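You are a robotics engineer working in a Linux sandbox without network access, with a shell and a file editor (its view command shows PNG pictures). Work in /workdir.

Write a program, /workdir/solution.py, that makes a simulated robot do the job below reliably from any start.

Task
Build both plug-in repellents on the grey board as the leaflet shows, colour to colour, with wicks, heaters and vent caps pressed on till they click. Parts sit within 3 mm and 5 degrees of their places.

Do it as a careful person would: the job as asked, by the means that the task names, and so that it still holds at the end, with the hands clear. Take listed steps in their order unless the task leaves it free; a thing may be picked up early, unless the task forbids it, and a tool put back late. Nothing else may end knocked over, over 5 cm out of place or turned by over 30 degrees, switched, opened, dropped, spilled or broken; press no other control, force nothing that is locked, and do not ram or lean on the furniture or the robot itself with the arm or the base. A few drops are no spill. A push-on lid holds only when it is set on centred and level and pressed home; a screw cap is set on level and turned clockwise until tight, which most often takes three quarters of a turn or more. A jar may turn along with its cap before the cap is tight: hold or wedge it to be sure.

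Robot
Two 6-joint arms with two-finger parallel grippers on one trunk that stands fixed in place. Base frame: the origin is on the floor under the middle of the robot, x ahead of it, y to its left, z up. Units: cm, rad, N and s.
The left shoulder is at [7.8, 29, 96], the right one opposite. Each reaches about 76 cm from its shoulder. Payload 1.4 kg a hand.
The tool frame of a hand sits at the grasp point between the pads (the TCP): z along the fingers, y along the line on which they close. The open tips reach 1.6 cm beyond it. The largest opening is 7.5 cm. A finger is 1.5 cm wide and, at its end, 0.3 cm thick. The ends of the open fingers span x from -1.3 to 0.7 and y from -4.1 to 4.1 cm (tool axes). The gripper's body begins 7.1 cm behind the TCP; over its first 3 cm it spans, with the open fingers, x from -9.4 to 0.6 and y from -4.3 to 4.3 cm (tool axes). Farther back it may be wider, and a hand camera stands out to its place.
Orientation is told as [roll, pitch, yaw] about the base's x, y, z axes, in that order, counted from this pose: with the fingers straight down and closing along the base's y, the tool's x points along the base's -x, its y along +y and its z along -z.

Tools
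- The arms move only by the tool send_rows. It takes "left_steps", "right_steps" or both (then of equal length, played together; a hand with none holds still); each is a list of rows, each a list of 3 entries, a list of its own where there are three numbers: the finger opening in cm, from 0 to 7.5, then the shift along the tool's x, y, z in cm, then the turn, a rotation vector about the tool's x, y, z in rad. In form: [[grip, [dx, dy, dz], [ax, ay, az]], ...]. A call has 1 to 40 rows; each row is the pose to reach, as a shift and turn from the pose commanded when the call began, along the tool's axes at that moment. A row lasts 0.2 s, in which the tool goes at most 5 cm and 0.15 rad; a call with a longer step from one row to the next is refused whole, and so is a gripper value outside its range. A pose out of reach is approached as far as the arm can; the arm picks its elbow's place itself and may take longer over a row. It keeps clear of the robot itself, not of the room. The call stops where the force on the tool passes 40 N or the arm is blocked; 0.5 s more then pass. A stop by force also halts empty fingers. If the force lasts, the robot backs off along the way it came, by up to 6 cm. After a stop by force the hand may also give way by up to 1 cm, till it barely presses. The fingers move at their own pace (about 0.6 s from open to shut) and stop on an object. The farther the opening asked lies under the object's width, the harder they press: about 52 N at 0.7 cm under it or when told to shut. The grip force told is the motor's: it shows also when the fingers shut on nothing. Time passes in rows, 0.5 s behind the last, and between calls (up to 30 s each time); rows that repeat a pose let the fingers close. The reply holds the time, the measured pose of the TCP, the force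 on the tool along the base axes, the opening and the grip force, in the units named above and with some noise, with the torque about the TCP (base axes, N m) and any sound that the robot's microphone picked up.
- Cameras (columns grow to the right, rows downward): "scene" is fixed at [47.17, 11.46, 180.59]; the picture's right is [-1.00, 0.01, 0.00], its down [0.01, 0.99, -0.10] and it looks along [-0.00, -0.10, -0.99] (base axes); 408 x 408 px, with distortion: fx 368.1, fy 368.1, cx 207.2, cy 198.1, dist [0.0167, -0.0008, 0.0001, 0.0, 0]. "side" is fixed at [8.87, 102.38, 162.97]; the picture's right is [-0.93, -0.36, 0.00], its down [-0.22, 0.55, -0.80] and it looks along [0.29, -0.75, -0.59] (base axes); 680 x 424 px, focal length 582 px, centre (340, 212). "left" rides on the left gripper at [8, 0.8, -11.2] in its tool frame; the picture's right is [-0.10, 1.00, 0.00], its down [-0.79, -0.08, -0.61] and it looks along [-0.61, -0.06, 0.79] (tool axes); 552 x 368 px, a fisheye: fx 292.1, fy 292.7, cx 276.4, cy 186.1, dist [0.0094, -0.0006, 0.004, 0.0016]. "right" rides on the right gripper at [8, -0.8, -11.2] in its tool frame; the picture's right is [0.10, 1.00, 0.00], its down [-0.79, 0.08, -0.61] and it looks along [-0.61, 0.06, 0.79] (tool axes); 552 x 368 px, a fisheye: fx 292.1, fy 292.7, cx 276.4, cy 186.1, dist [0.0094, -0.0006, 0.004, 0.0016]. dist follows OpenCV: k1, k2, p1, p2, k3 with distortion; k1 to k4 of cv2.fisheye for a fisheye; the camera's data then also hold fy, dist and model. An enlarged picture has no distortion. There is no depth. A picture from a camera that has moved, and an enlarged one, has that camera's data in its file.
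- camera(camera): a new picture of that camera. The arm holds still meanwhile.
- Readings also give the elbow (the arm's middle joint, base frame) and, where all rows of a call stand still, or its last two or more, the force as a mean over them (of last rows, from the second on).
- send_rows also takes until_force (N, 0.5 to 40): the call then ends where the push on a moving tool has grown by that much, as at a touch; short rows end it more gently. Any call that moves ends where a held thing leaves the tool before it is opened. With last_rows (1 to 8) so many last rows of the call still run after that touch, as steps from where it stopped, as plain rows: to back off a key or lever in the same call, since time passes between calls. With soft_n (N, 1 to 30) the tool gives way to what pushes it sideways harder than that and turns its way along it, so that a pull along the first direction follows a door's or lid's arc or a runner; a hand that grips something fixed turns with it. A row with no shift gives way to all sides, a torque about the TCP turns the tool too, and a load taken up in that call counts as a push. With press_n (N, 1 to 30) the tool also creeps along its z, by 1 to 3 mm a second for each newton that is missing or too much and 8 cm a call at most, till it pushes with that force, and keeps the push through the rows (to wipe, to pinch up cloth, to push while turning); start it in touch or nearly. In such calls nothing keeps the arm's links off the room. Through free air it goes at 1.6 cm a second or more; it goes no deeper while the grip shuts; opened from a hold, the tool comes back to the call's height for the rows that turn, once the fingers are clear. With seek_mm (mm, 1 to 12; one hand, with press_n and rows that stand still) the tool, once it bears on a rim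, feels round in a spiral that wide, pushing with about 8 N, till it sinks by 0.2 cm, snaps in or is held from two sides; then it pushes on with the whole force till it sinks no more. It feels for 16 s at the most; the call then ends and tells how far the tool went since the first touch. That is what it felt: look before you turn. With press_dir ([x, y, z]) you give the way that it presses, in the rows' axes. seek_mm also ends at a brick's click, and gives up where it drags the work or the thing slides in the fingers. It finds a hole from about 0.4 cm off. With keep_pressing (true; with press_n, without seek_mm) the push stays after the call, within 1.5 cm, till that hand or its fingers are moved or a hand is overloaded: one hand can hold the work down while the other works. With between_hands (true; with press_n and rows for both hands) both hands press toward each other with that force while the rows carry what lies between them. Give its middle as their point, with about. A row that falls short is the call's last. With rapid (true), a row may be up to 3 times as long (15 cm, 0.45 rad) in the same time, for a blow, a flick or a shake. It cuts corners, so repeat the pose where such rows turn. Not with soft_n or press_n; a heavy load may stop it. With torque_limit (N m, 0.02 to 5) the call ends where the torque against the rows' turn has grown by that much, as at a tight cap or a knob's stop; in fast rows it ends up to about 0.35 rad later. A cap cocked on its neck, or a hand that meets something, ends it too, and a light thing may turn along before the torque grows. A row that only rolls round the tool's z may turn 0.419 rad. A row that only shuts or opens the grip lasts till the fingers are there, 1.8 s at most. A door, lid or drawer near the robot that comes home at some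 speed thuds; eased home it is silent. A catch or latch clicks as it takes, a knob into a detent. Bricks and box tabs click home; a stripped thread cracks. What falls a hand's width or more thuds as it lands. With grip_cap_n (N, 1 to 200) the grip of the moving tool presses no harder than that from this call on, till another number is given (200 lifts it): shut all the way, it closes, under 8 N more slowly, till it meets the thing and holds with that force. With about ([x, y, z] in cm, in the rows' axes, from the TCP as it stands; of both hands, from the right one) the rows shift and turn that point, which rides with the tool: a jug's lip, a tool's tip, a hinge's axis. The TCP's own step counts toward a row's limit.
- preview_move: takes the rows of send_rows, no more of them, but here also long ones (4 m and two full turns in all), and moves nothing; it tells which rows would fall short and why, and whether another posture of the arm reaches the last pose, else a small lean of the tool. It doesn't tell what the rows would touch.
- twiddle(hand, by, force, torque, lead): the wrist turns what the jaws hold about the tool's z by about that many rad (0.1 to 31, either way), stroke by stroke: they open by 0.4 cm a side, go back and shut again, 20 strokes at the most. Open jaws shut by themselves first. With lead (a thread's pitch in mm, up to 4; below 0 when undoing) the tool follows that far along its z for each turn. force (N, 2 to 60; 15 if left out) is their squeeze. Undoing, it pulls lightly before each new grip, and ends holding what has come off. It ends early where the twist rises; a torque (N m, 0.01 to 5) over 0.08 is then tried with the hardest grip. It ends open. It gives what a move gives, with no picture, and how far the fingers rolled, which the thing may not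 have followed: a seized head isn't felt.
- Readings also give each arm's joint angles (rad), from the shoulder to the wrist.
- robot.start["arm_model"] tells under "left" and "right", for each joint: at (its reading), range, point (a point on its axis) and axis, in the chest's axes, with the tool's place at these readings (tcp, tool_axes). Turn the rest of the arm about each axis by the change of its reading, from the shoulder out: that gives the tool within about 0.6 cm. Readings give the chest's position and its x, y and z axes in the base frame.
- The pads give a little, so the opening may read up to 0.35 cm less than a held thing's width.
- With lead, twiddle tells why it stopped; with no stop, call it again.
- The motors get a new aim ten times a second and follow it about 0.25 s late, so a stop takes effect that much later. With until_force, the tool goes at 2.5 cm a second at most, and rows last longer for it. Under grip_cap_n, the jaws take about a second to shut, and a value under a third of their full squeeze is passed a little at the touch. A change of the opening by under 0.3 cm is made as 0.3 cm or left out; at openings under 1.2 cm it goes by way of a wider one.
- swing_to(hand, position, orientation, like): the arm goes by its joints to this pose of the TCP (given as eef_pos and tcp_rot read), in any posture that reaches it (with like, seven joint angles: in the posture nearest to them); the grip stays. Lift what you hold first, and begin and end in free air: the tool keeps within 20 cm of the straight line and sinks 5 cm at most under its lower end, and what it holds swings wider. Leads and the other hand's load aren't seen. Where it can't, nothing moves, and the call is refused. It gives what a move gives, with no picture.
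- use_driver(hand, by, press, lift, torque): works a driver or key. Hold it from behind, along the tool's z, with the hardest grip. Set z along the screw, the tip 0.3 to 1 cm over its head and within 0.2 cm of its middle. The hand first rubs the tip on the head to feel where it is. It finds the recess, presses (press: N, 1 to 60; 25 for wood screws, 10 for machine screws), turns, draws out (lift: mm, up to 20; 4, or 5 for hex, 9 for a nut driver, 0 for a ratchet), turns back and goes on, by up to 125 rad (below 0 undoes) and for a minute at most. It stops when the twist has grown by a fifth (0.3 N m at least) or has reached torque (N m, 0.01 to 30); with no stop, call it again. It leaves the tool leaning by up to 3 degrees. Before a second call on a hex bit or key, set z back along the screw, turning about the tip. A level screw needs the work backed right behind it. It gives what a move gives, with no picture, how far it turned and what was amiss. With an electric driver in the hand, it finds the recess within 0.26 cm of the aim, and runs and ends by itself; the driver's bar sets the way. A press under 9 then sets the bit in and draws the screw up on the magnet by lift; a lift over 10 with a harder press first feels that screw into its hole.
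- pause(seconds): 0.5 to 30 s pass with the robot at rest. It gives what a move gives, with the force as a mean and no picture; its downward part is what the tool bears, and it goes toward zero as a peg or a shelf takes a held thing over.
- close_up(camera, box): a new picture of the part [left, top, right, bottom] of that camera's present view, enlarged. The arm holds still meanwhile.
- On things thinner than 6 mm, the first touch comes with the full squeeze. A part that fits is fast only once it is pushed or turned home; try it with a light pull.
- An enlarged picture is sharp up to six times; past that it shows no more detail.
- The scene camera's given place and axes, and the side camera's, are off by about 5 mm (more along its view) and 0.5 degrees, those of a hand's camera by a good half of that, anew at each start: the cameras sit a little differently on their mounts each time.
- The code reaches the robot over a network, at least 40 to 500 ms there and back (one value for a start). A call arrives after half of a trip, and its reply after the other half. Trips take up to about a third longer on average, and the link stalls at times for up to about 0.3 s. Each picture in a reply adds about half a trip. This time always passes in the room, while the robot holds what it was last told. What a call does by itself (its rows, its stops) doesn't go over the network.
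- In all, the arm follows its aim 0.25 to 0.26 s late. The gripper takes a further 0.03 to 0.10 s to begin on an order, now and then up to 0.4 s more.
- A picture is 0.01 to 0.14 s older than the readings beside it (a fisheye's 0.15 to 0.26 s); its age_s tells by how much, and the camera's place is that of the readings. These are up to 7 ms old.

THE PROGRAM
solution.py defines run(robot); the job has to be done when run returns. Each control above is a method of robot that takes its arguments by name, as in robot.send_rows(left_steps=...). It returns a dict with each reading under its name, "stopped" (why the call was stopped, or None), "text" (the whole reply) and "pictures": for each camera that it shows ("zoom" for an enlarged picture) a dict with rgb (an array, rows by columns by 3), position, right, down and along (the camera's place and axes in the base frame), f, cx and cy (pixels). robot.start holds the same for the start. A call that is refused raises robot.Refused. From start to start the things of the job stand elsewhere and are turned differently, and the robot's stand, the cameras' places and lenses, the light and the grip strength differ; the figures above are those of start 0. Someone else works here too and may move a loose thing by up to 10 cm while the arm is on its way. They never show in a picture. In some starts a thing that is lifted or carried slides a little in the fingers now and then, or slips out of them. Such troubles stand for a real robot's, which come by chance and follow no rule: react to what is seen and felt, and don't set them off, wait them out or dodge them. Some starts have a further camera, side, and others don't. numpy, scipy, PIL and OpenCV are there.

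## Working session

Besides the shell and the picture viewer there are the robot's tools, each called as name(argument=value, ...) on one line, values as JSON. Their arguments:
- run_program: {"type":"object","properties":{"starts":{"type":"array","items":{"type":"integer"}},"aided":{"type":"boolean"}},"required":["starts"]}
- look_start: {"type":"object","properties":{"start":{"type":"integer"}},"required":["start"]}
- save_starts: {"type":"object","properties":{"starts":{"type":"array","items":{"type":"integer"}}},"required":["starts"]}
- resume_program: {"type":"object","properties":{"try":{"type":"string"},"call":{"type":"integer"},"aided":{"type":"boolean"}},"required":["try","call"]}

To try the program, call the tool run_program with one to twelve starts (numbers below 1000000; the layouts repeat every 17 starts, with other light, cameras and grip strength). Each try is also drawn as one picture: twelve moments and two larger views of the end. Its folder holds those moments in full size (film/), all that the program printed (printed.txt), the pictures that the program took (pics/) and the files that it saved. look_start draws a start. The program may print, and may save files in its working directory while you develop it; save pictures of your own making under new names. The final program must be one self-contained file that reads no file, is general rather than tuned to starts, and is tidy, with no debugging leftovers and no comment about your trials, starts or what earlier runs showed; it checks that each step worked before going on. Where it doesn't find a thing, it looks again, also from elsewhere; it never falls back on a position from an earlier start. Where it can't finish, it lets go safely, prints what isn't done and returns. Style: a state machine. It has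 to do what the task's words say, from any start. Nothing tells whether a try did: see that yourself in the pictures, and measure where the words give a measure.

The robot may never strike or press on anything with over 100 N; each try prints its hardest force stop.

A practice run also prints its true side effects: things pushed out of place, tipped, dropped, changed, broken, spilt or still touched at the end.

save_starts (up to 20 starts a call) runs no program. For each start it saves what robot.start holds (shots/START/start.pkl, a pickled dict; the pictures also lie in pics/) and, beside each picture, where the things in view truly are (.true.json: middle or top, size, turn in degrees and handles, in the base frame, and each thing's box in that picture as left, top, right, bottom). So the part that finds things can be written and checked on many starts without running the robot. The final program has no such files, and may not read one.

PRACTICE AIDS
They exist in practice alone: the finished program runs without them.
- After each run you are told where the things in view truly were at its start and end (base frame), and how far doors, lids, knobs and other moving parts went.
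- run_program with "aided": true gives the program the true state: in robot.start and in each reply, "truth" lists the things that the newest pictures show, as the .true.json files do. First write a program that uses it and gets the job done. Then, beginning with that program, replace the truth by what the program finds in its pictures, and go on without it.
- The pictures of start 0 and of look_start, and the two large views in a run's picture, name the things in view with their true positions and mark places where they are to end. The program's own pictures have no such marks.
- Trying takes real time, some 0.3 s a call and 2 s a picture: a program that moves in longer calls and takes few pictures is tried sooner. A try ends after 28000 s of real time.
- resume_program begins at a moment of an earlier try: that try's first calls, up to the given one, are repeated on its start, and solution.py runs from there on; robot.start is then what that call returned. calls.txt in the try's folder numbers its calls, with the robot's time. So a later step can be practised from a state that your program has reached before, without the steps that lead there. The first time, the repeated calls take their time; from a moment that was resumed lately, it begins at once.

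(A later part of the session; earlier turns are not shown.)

run_program(starts=[3008,3009,3010,3011,3012,3013,3014,3015])

```text
start 3008: the program ran to its end; ended at 2474 s after 1805 calls; force stops 0; side effects: rb refill0 on the floor; picture: runs/038_start3008/film.png
truly, at the start (base frame, cm): repellent board middle [47.9, 16.9, 77.2], turned -3.0 degrees; refill bottle middle [43.2, 48.6, 76.7], turned -122.0 degrees; refill bottle middle [55.6, -23.8, 76.7], turned 116.0 degrees; wick plug middle [41.9, 4.5, 75.1], turned 75.0 degrees; orange heater middle [59.0, 34.1, 79.7], turned -63.0 degrees; orange vent cap middle [67.8, 44.7, 74.8], turned 151.0 degrees; wick plug middle [53.2, -16.0, 75.1], turned -111.0 degrees; blue heater middle [61.4, -3.8, 79.7], turned -114.0 degrees; blue vent cap middle [42.2, -13.9, 74.8], turned 177.0 degrees; parts block middle [58.5, -2.5, 76.3], turned -114.0 degrees; parts block middle [56.1, 32.6, 76.3], turned -63.0 degrees
truly, at the end (base frame, cm): repellent board middle [47.9, 16.9, 77.2], turned -3.0 degrees; refill bottle middle [-92.0, 68.9, 1.8], turned 96.0 degrees; refill bottle middle [42.3, 15.3, 77.9], turned -140.0 degrees; wick plug middle [41.9, 4.5, 75.1], turned 75.0 degrees; orange heater middle [59.0, 34.1, 79.7], turned -63.0 degrees; orange vent cap middle [67.8, 44.7, 74.8], turned 151.0 degrees; wick plug middle [53.2, -16.0, 75.1], turned -111.0 degrees; blue heater middle [61.4, -3.8, 79.7], turned -114.0 degrees; blue vent cap middle [42.2, -13.9, 74.8], turned 177.0 degrees
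truly, parts that move: pink gift box lid flap turns from 90 (shut) to 0 (open) degrees: 0 at the start, 0 to 0 on the way, 0 at the end; pink gift box lid turns from 90 (shut) to 0 (open) degrees: 0 at the start, 0 to 0 on the way, 0 at the end; pink gift box left lid wing turns from 90 (shut) to 0 (open) degrees: 0 at the start, 0 to 0 on the way, 0 at the end; pink gift box right lid wing turns from 90 (shut) to 0 (open) degrees: 0 at the start, 0 to 0 on the way, 0 at the end; pink gift box back wall turns from 90 (shut) to 0 (open) degrees: -0 at the start, -0 to -0 on the way, -0 at the end
Trouble: the bottle slipped in the fingers
Trouble: the bottle is not where it was
Trouble: no bottle is in sight
Trouble: no bottle is in sight
Trouble: no bottle is in sight
Trouble: no bottle is in sight
Trouble: no bottle is in sight
Trouble: no bottle is in sight
Trouble: no bottle is in sight
Not done: blue bottle, orange wick, blue wick, orange heater, blue heater, orange cap, blue cap

start 3009: the program ran to its end; ended at 732 s after 345 calls; force stops 0; side effects: none; picture: runs/038_start3009/film.png
truly, at the start (base frame, cm): repellent board middle [53.1, 6.1, 77.2], turned 105.0 degrees; refill bottle middle [43.9, 37.7, 76.7], turned -81.0 degrees; refill bottle middle [65.3, -25.0, 76.7], turned -135.0 degrees; wick plug middle [37.1, 22.2, 75.1], turned -18.0 degrees; orange heater middle [55.6, 24.0, 79.7], turned -84.0 degrees; orange vent cap middle [37.3, 32.3, 74.8], turned -55.0 degrees; wick plug middle [37.1, 14.0, 75.1], turned 23.0 degrees; blue heater middle [51.2, -16.5, 79.7], turned -98.0 degrees; blue vent cap middle [39.3, 5.6, 74.8], turned 43.0 degrees; parts block middle [52.4, 23.7, 76.3], turned -84.0 degrees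; parts block middle [48.0, -16.0, 76.3], turned -98.0 degrees; leaflet middle [73.3, 3.5, 87.3], turned -90.0 degrees
truly, at the end (base frame, cm): repellent board middle [53.1, 6.1, 77.2], turned 105.0 degrees; refill bottle middle [53.6, 11.9, 77.9], turned -38.0 degrees; refill bottle middle [56.5, 1.3, 77.9], turned 93.0 degrees; wick plug middle [56.5, 1.3, 79.4], turned -160.0 degrees; orange heater middle [54.3, 0.7, 81.4], turned 105.0 degrees; orange vent cap middle [56.3, 7.0, 76.0], turned -69.0 degrees; wick plug middle [53.6, 11.9, 79.4], turned -156.0 degrees; blue heater middle [51.4, 11.3, 81.4], turned 104.0 degrees; blue vent cap middle [53.6, 11.8, 84.3], turned 72.0 degrees
truly, parts that move: pink gift box lid flap turns from 90 (shut) to 0 (open) degrees: 0 at the start, 0 to 0 on the way, 0 at the end; pink gift box right lid wing turns from 90 (shut) to 0 (open) degrees: 0 at the start, 0 to 0 on the way, 0 at the end; pink gift box lid turns from 90 (shut) to 0 (open) degrees: 0 at the start, 0 to 0 on the way, 0 at the end; pink gift box left lid wing turns from 90 (shut) to 0 (open) degrees: 0 at the start, 0 to 0 on the way, 0 at the end; pink gift box right back ear turns from 90 (shut) to 0 (open) degrees: 0 at the start, 0 to 0 on the way, 0 at the end; pink gift box left back ear turns from 90 (shut) to 0 (open) degrees: 0 at the start, 0 to 0 on the way, 0 at the end; pink gift box back wall turns from 90 (shut) to 0 (open) degrees: -0 at the start, -0 to -0 on the way, -0 at the end
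Trouble: the bottle is not where it was
Trouble: the fingers missed the bottle
Trouble: the bottle slipped in the fingers
Trouble: the wick slipped in the fingers
Trouble: the heater slipped in the fingers
Trouble: the heater does not sit on its place
Trouble: the cap slipped in the fingers
Trouble: the cap does not sit on its place
Trouble: the cap is out of reach
Trouble: the cap is out of reach
Trouble: the cap is out of reach
Trouble: the cap is out of reach
Trouble: the cap is out of reach
Trouble: the cap is out of reach
Not done: orange cap

start 3010: the program ran to its end; ended at 3790 s after 1642 calls; force stops 0; side effects: rb refill0 on the floor; rb wick0 on the floor; picture: runs/038_start3010/film.png
truly, at the start (base frame, cm): repellent board middle [53.5, 15.6, 77.2], turned -92.0 degrees; refill bottle middle [43.3, 54.4, 76.7], turned 77.0 degrees; refill bottle middle [37.0, 19.3, 76.7], turned -115.0 degrees; wick plug middle [37.8, 29.8, 75.1], turned 42.0 degrees; orange heater middle [55.5, 33.4, 79.7], turned -90.0 degrees; orange vent cap middle [51.2, 43.1, 74.8], turned -133.0 degrees; wick plug middle [54.5, -25.8, 75.1], turned -142.0 degrees; blue heater middle [56.3, -2.5, 79.7], turned -85.0 degrees; blue vent cap middle [38.6, 7.9, 74.8], turned -50.0 degrees; parts block middle [52.3, 33.4, 76.3], turned -90.0 degrees; parts block middle [53.1, -2.8, 76.3], turned -85.0 degrees
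truly, at the end (base frame, cm): repellent board middle [53.5, 15.6, 77.2], turned -92.0 degrees; refill bottle middle [30.3, -40.9, 2.7], turned 114.0 degrees; refill bottle middle [51.8, 21.2, 77.9], turned -93.0 degrees; wick plug middle [24.5, 49.5, 1.2], turned -165.0 degrees; orange heater middle [55.5, 33.4, 79.7], turned -90.0 degrees; orange vent cap middle [51.2, 43.1, 74.8], turned -133.0 degrees; wick plug middle [51.8, 21.2, 79.4], turned -178.0 degrees; blue heater middle [56.2, 0.5, 79.7], turned -85.0 degrees; blue vent cap middle [38.6, 7.9, 74.8], turned -50.0 degrees
truly, parts that move: pink gift box left lid wing turns from 90 (shut) to 0 (open) degrees: 0 at the start, 0 to 0 on the way, 0 at the end; pink gift box lid flap turns from 90 (shut) to 0 (open) degrees: 0 at the start, 0 to 0 on the way, 0 at the end; pink gift box right lid wing turns from 90 (shut) to 0 (open) degrees: 0 at the start, 0 to 0 on the way, 0 at the end; pink gift box lid turns from 90 (shut) to 0 (open) degrees: 0 at the start, 0 to 0 on the way, 0 at the end; pink gift box back wall turns from 90 (shut) to 0 (open) degrees: -0 at the start, -0 to -0 on the way, -0 at the end; pink gift box right back ear turns from 90 (shut) to 0 (open) degrees: 0 at the start, 0 to 0 on the way, 0 at the end
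Trouble: the bottle slipped in the fingers
Trouble: the bottle does not sit on its place
Trouble: no bottle is in sight
Trouble: the wick is not where it was
Trouble: the wick is not where it was
Trouble: the wick slipped in the fingers
Trouble: the wick is not where it was
Trouble: the wick is not where it was
Trouble: the wick is not where it was
Trouble: the wick is not where it was
Trouble: the wick is not where it was
Trouble: the wick is not where it was
Trouble: the wick is not where it was
Not done: blue wick, orange heater, blue heater, orange cap, blue cap

start 3011: the program ran to its end; ended at 747 s after 351 calls; force stops 0; side effects: none; picture: runs/038_start3011/film.png
truly, at the start (base frame, cm): repellent board middle [44.3, 5.0, 77.2], turned -90.0 degrees; refill bottle middle [33.9, 19.4, 76.7], turned -159.0 degrees; refill bottle middle [54.5, -26.0, 76.7], turned 179.0 degrees; wick plug middle [30.0, -7.5, 75.1], turned -121.0 degrees; orange heater middle [45.5, 28.2, 79.7], turned -93.0 degrees; orange vent cap middle [51.1, 36.1, 74.8], turned -68.0 degrees; wick plug middle [44.9, -24.9, 75.1], turned 175.0 degrees; blue heater middle [46.4, -16.3, 79.7], turned -98.0 degrees; blue vent cap middle [27.2, 3.5, 74.8], turned -151.0 degrees; pink gift box lid flap middle [39.3, -55.2, 74.1], turned to 0.0 degrees (shut 90.0, open 0.0); pink gift box left lid wing middle [29.0, -63.8, 74.1], turned to 0.0 degrees (shut 90.0, open 0.0); parts block middle [42.3, 28.4, 76.3], turned -93.0 degrees; pink gift box lid middle [39.3, -64.0, 74.1], turned to 0.0 degrees (shut 90.0, open 0.0); pink gift box left back ear middle [28.0, -73.4, 74.1], turned to 0.0 degrees (shut 90.0, open 0.0); leaflet middle [63.6, 2.3, 87.3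], turned -89.0 degrees; parts block middle [43.3, -15.8, 76.3], turned -98.0 degrees
truly, at the end (base frame, cm): repellent board middle [44.3, 5.0, 77.2], turned -90.0 degrees; refill bottle middle [42.4, 10.5, 77.9], turned -95.0 degrees; refill bottle middle [42.4, -0.4, 77.9], turned 137.0 degrees; wick plug middle [42.4, 10.5, 79.4], turned -148.0 degrees; orange heater middle [44.5, 10.5, 81.4], turned -91.0 degrees; orange vent cap middle [42.3, 10.6, 84.3], turned 179.0 degrees; wick plug middle [42.4, -0.4, 79.4], turned 25.0 degrees; blue heater middle [44.5, -0.5, 81.4], turned -89.0 degrees; blue vent cap middle [42.3, -0.6, 84.3], turned -131.0 degrees
truly, parts that move: pink gift box lid flap turns from 90 (shut) to 0 (open) degrees: 0 at the start, 0 to 0 on the way, 0 at the end; pink gift box left lid wing turns from 90 (shut) to 0 (open) degrees: 0 at the start, 0 to 0 on the way, 0 at the end; pink gift box lid turns from 90 (shut) to 0 (open) degrees: 0 at the start, 0 to 0 on the way, 0 at the end; pink gift box left back ear turns from 90 (shut) to 0 (open) degrees: 0 at the start, 0 to 0 on the way, 0 at the end; pink gift box right lid wing turns from 90 (shut) to 0 (open) degrees: 0 at the start, 0 to 0 on the way, 0 at the end; pink gift box back wall turns from 90 (shut) to 0 (open) degrees: -0 at the start, -0 to -0 on the way, -0 at the end
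Trouble: the bottle slipped in the fingers
Trouble: the bottle does not sit on its place
Trouble: the bottle slipped in the fingers
Trouble: the bottle does not sit on its place
Trouble: the wick slipped in the fingers
Trouble: the wick does not sit on its place
Trouble: the heater slipped in the fingers
Trouble: the heater does not sit on its place
Trouble: the heater slipped in the fingers
Trouble: the cap slipped in the fingers
Both repellents are built.

start 3012: the program ran to its end; ended at 361 s after 128 calls; force stops 0; side effects: none; picture: runs/038_start3012/film.png
truly, at the start (base frame, cm): repellent board middle [52.3, 3.8, 77.2], turned 88.0 degrees; refill bottle middle [44.5, 33.4, 76.7], turned 55.0 degrees; refill bottle middle [54.1, -22.6, 76.7], turned -98.0 degrees; wick plug middle [39.3, 21.3, 75.1], turned -19.0 degrees; orange heater middle [56.2, 24.0, 79.7], turned -90.0 degrees; orange vent cap middle [54.3, 33.7, 74.8], turned -64.0 degrees; wick plug middle [40.8, 9.5, 75.1], turned 117.0 degrees; blue heater middle [56.2, -14.0, 79.7], turned -90.0 degrees; blue vent cap middle [47.1, -29.6, 74.8], turned 7.0 degrees; parts block middle [53.0, 24.0, 76.3], turned -90.0 degrees; pink gift box left lid wing middle [39.0, -63.8, 74.1], turned to 0.0 degrees (shut 90.0, open 0.0); pink gift box lid flap middle [49.3, -55.2, 74.1], turned to 0.0 degrees (shut 90.0, open 0.0); parts block middle [53.0, -14.0, 76.3], turned -90.0 degrees; pink gift box lid middle [49.3, -64.0, 74.1], turned to 0.0 degrees (shut 90.0, open 0.0); pink gift box left back ear middle [38.0, -73.4, 74.1], turned to 0.0 degrees (shut 90.0, open 0.0); leaflet middle [74.0, 7.9, 87.3], turned -89.0 degrees
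truly, at the end (base frame, cm): repellent board middle [52.3, 3.8, 77.2], turned 88.0 degrees; refill bottle middle [54.5, 9.1, 77.9], turned 114.0 degrees; refill bottle middle [57.3, -9.2, 75.8], turned -89.0 degrees; wick plug middle [39.3, 21.3, 75.1], turned -19.0 degrees; orange heater middle [56.2, 24.0, 79.7], turned -90.0 degrees; orange vent cap middle [54.3, 33.7, 74.8], turned -64.0 degrees; wick plug middle [40.8, 9.5, 75.1], turned 117.0 degrees; blue heater middle [56.2, -14.0, 79.7], turned -90.0 degrees; blue vent cap middle [47.1, -29.6, 74.8], turned 7.0 degrees
truly, parts that move: pink gift box left lid wing turns from 90 (shut) to 0 (open) degrees: 0 at the start, 0 to 0 on the way, 0 at the end; pink gift box lid flap turns from 90 (shut) to 0 (open) degrees: 0 at the start, 0 to 0 on the way, 0 at the end; pink gift box lid turns from 90 (shut) to 0 (open) degrees: 0 at the start, 0 to 0 on the way, 0 at the end; pink gift box left back ear turns from 90 (shut) to 0 (open) degrees: 0 at the start, 0 to 0 on the way, 0 at the end; pink gift box back wall turns from 90 (shut) to 0 (open) degrees: -0 at the start, -0 to -0 on the way, -0 at the end; pink gift box right lid wing turns from 90 (shut) to 0 (open) degrees: 0 at the start, 0 to 0 on the way, 0 at the end
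Trouble: the bottle slipped in the fingers
Trouble: the bottle slipped in the fingers
Trouble: the bottle slipped in the fingers
Trouble: the bottle does not sit on its place
Trouble: the bottle is not where it was
Trouble: the bottle does not sit on its place
Trouble: the bottle is out of reach
Trouble: the bottle is out of reach
Trouble: the bottle is out of reach
Trouble: the bottle is out of reach
Trouble: the bottle is out of reach
Trouble: the bottle is out of reach
Trouble: the bottle is out of reach
Not done: orange bottle, orange wick, blue wick, orange heater, blue heater, orange cap, blue cap

start 3013: the program ran to its end; ended at 894 s after 346 calls; force stops 0; side effects: none; picture: runs/038_start3013/film.png
truly, at the start (base frame, cm): repellent board middle [54.0, 2.3, 77.2], turned -78.0 degrees; refill bottle middle [61.3, 33.7, 76.7], turned -62.0 degrees; refill bottle middle [59.8, -15.0, 76.7], turned 81.0 degrees; wick plug middle [39.8, 41.6, 75.1], turned 111.0 degrees; orange heater middle [47.4, 21.0, 79.7], turned -115.0 degrees; orange vent cap middle [51.2, 33.8, 74.8], turned 88.0 degrees; wick plug middle [38.6, 5.9, 75.1], turned -32.0 degrees; blue heater middle [49.4, -15.9, 79.7], turned -75.0 degrees; blue vent cap middle [37.7, -6.9, 74.8], turned 124.0 degrees; parts block middle [46.3, -16.7, 76.3], turned -75.0 degrees; parts block middle [44.5, 22.4, 76.3], turned -115.0 degrees
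truly, at the end (base frame, cm): repellent board middle [54.0, 2.3, 77.2], turned -78.0 degrees; refill bottle middle [51.0, 7.3, 77.9], turned 157.0 degrees; refill bottle middle [53.3, -3.5, 77.9], turned 61.0 degrees; wick plug middle [51.0, 7.3, 79.4], turned 142.0 degrees; orange heater middle [53.1, 7.8, 81.4], turned -78.0 degrees; orange vent cap middle [50.9, 7.3, 84.3], turned -22.0 degrees; wick plug middle [53.3, -3.5, 79.4], turned 134.0 degrees; blue heater middle [55.3, -3.0, 81.4], turned -78.0 degrees; blue vent cap middle [53.2, -3.4, 84.3], turned 113.0 degrees
truly, parts that move: pink gift box lid flap turns from 90 (shut) to 0 (open) degrees: 0 at the start, 0 to 0 on the way, 0 at the end
Trouble: the bottle slipped in the fingers
Trouble: the bottle does not sit on its place
Trouble: the bottle does not sit on its place
Trouble: the wick slipped in the fingers
Trouble: the heater slipped in the fingers
Trouble: the heater does not sit on its place
Trouble: the cap slipped in the fingers
Both repellents are built.

start 3014: the program ran to its end; ended at 2865 s after 1082 calls; force stops 0; side effects: none; picture: runs/038_start3014/film.png
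truly, at the start (base frame, cm): repellent board middle [46.2, 6.2, 77.2], turned -79.0 degrees; refill bottle middle [56.3, 37.8, 76.7], turned 167.0 degrees; refill bottle middle [67.1, -29.2, 76.7], turned -174.0 degrees; wick plug middle [65.4, 31.8, 75.1], turned -67.0 degrees; orange heater middle [47.1, 24.0, 79.7], turned -84.0 degrees; orange vent cap middle [46.9, 35.7, 74.8], turned 160.0 degrees; wick plug middle [41.5, -20.0, 75.1], turned -12.0 degrees; blue heater middle [52.9, -13.0, 79.7], turned -91.0 degrees; blue vent cap middle [51.1, -26.1, 74.8], turned 20.0 degrees; parts block middle [49.7, -12.9, 76.3], turned -91.0 degrees; parts block middle [43.9, 23.6, 76.3], turned -84.0 degrees; pink gift box lid flap middle [49.3, -55.2, 74.1], turned to 0.0 degrees (shut 90.0, open 0.0)
truly, at the end (base frame, cm): repellent board middle [46.2, 6.2, 77.2], turned -79.0 degrees; refill bottle middle [43.3, 11.2, 77.9], turned 169.0 degrees; refill bottle middle [45.4, 0.5, 77.9], turned -146.0 degrees; wick plug middle [43.3, 11.2, 79.4], turned 7.0 degrees; orange heater middle [47.1, 24.0, 79.7], turned -84.0 degrees; orange vent cap middle [46.9, 35.7, 74.8], turned 160.0 degrees; wick plug middle [45.5, -52.1, 75.0], turned 147.0 degrees; blue heater middle [52.9, -13.0, 79.7], turned -91.0 degrees; blue vent cap middle [51.1, -26.1, 74.8], turned 20.0 degrees
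truly, parts that move: pink gift box lid flap turns from 90 (shut) to 0 (open) degrees: 0 at the start, 0 to 0 on the way, -0 at the end; pink gift box right lid wing turns from 90 (shut) to 0 (open) degrees: 0 at the start, 0 to 0 on the way, 0 at the end; pink gift box lid turns from 90 (shut) to 0 (open) degrees: 0 at the start, 0 to 0 on the way, 0 at the end; pink gift box left lid wing turns from 90 (shut) to 0 (open) degrees: 0 at the start, 0 to 0 on the way, 0 at the end
Trouble: the bottle is not where it was
Trouble: the bottle slipped in the fingers
Trouble: the wick slipped in the fingers
Trouble: the wick is not where it was
Trouble: the wick is not where it was
Trouble: the wick is not where it was
Trouble: the wick is not where it was
Trouble: the wick is not where it was
Trouble: the wick is not where it was
Trouble: the wick is not where it was
Trouble: no wick is in sight
Not done: blue wick, orange heater, blue heater, orange cap, blue cap

start 3015: the program ran to its end; ended at 1423 s after 553 calls; force stops 0; side effects: none; picture: runs/038_start3015/film.png
truly, at the start (base frame, cm): repellent board middle [54.0, 16.8, 77.2], turned -76.0 degrees; refill bottle middle [51.0, 46.0, 76.7], turned -59.0 degrees; refill bottle middle [53.9, -14.1, 76.7], turned -79.0 degrees; wick plug middle [40.8, 7.9, 75.1], turned 1.0 degrees; orange heater middle [53.0, 37.1, 79.7], turned -97.0 degrees; orange vent cap middle [37.7, 27.0, 74.8], turned -173.0 degrees; wick plug middle [64.6, -27.4, 75.1], turned -174.0 degrees; blue heater middle [56.1, -3.5, 79.7], turned -92.0 degrees; blue vent cap middle [41.3, -14.0, 74.8], turned -37.0 degrees; parts block middle [52.9, -3.4, 76.3], turned -92.0 degrees; parts block middle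 [49.8, 37.5, 76.3], turned -97.0 degrees
truly, at the end (base frame, cm): repellent board middle [54.0, 16.8, 77.2], turned -76.0 degrees; refill bottle middle [50.8, 21.6, 77.9], turned 158.0 degrees; refill bottle middle [53.4, 11.1, 77.9], turned -79.0 degrees; wick plug middle [53.4, 11.1, 79.4], turned -108.0 degrees; orange heater middle [52.9, 22.2, 81.4], turned -76.0 degrees; orange vent cap middle [50.7, 21.7, 84.3], turned 172.0 degrees; wick plug middle [50.8, 21.6, 79.4], turned 39.0 degrees; blue heater middle [55.5, 11.6, 81.4], turned -76.0 degrees; blue vent cap middle [53.4, 11.0, 84.3], turned 28.0 degrees
truly, parts that move: pink gift box lid flap turns from 90 (shut) to 0 (open) degrees: 0 at the start, 0 to 0 on the way, 0 at the end; pink gift box lid turns from 90 (shut) to 0 (open) degrees: 0 at the start, 0 to 0 on the way, 0 at the end; pink gift box right lid wing turns from 90 (shut) to 0 (open) degrees: 0 at the start, 0 to 0 on the way, 0 at the end; pink gift box left lid wing turns from 90 (shut) to 0 (open) degrees: 0 at the start, 0 to 0 on the way, 0 at the end; pink gift box right back ear turns from 90 (shut) to 0 (open) degrees: 0 at the start, 0 to 0 on the way, 0 at the end; pink gift box back wall turns from 90 (shut) to 0 (open) degrees: -0 at the start, -0 to -0 on the way, -0 at the end
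Trouble: the bottle slipped in the fingers
Trouble: the bottle slipped in the fingers
Trouble: the bottle does not sit on its place
Trouble: the wick slipped in the fingers
Trouble: the wick does not sit on its place
Trouble: the heater slipped in the fingers
Trouble: the heater does not sit on its place
Trouble: the cap slipped in the fingers
Trouble: the cap does not sit on its place
Trouble: the cap is not where it was
Trouble: the cap is not where it was
Both repellents are built.
```

```bash
cd /workdir; ls; wc -l src/*.py; cat build.sh; ./build.sh final; python3 lint.py solution.py
```

```text
__pycache__
ba.py
build.sh
c1.py
c2.py
c3.py
dv.py
e1.py
e2.py
e3.py
e40.py
e41.py
e42.py
e43.py
e44.py
e45.py
e46.py
e47.py
e48.py
e49.py
e50.py
e51.py
e52.py
e53.py
e54.py
ed.py
g1.py
h_dev.py
h_survey.py
k1.py
k10.py
k11.py
k12.py
k13.py
k14.py
k15.py
k16.py
k17.py
k18.py
k2.py
k3.py
k4.py
k5.py
k6.py
k7.py
k8.py
k9.py
lay.py
lf.py
lf2.py
lint.py
m.png
m1.py
m2.py
m3.py
mont.py
nt.sh
o1.txt
o2.txt
p1.py
p2.py
p3.py
p4.py
p5.py
p6.py
p7.py
p8.py
p9.py
pics
pm.py
q1.py
q2.py
q3.py
q4.py
q5.py
q6.py
q7.py
runs
shots
sn.py
solution.py
src
src_025
src_026
src_033
src_034
src_038
st.py
start0
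t1.py
t2.py
t3.py
t4.py
t5.py
t6.py
top.py
tr.py
v
w1.py
w2.py
w3.py
x1.py
x2.py
x3.py
x4.py
x5.py
x6.py
x7.py
y1.py
y2.py
y3.py
y4.py
y5.py
y6.py
y7.py
y8.py
   209 src/a_base.py
   110 src/b_shape.py
   193 src/c_view.py
   245 src/d_parts.py
   176 src/e_find.py
   331 src/f_plan.py
   235 src/g_arm.py
   222 src/h_room.py
   571 src/i_job.py
  2292 total
#!/bin/sh
# ./build.sh | ./build.sh final | ./build.sh FOLDER CALL [experiment.py]
cd /workdir
if [ "$1" = final ]; then cat src/*.py | grep -v '# DEV$' > solution.py
elif [ "$1" = exp ]; then (cat src/*.py h_dev.py; echo "RESUME = None"; cat $2) > solution.py
elif [ -n "$1" ]; then (cat src/*.py h_dev.py; echo "RESUME = ('$1', $2)"; [ -n "$3" ] && cat $3) > solution.py
else (cat src/*.py h_dev.py; echo "RESUME = None") > solution.py; fi
python3 -m py_compile solution.py
unused def __len__
attrs never read set()
undefined set()
long lines 1 of 2264
```

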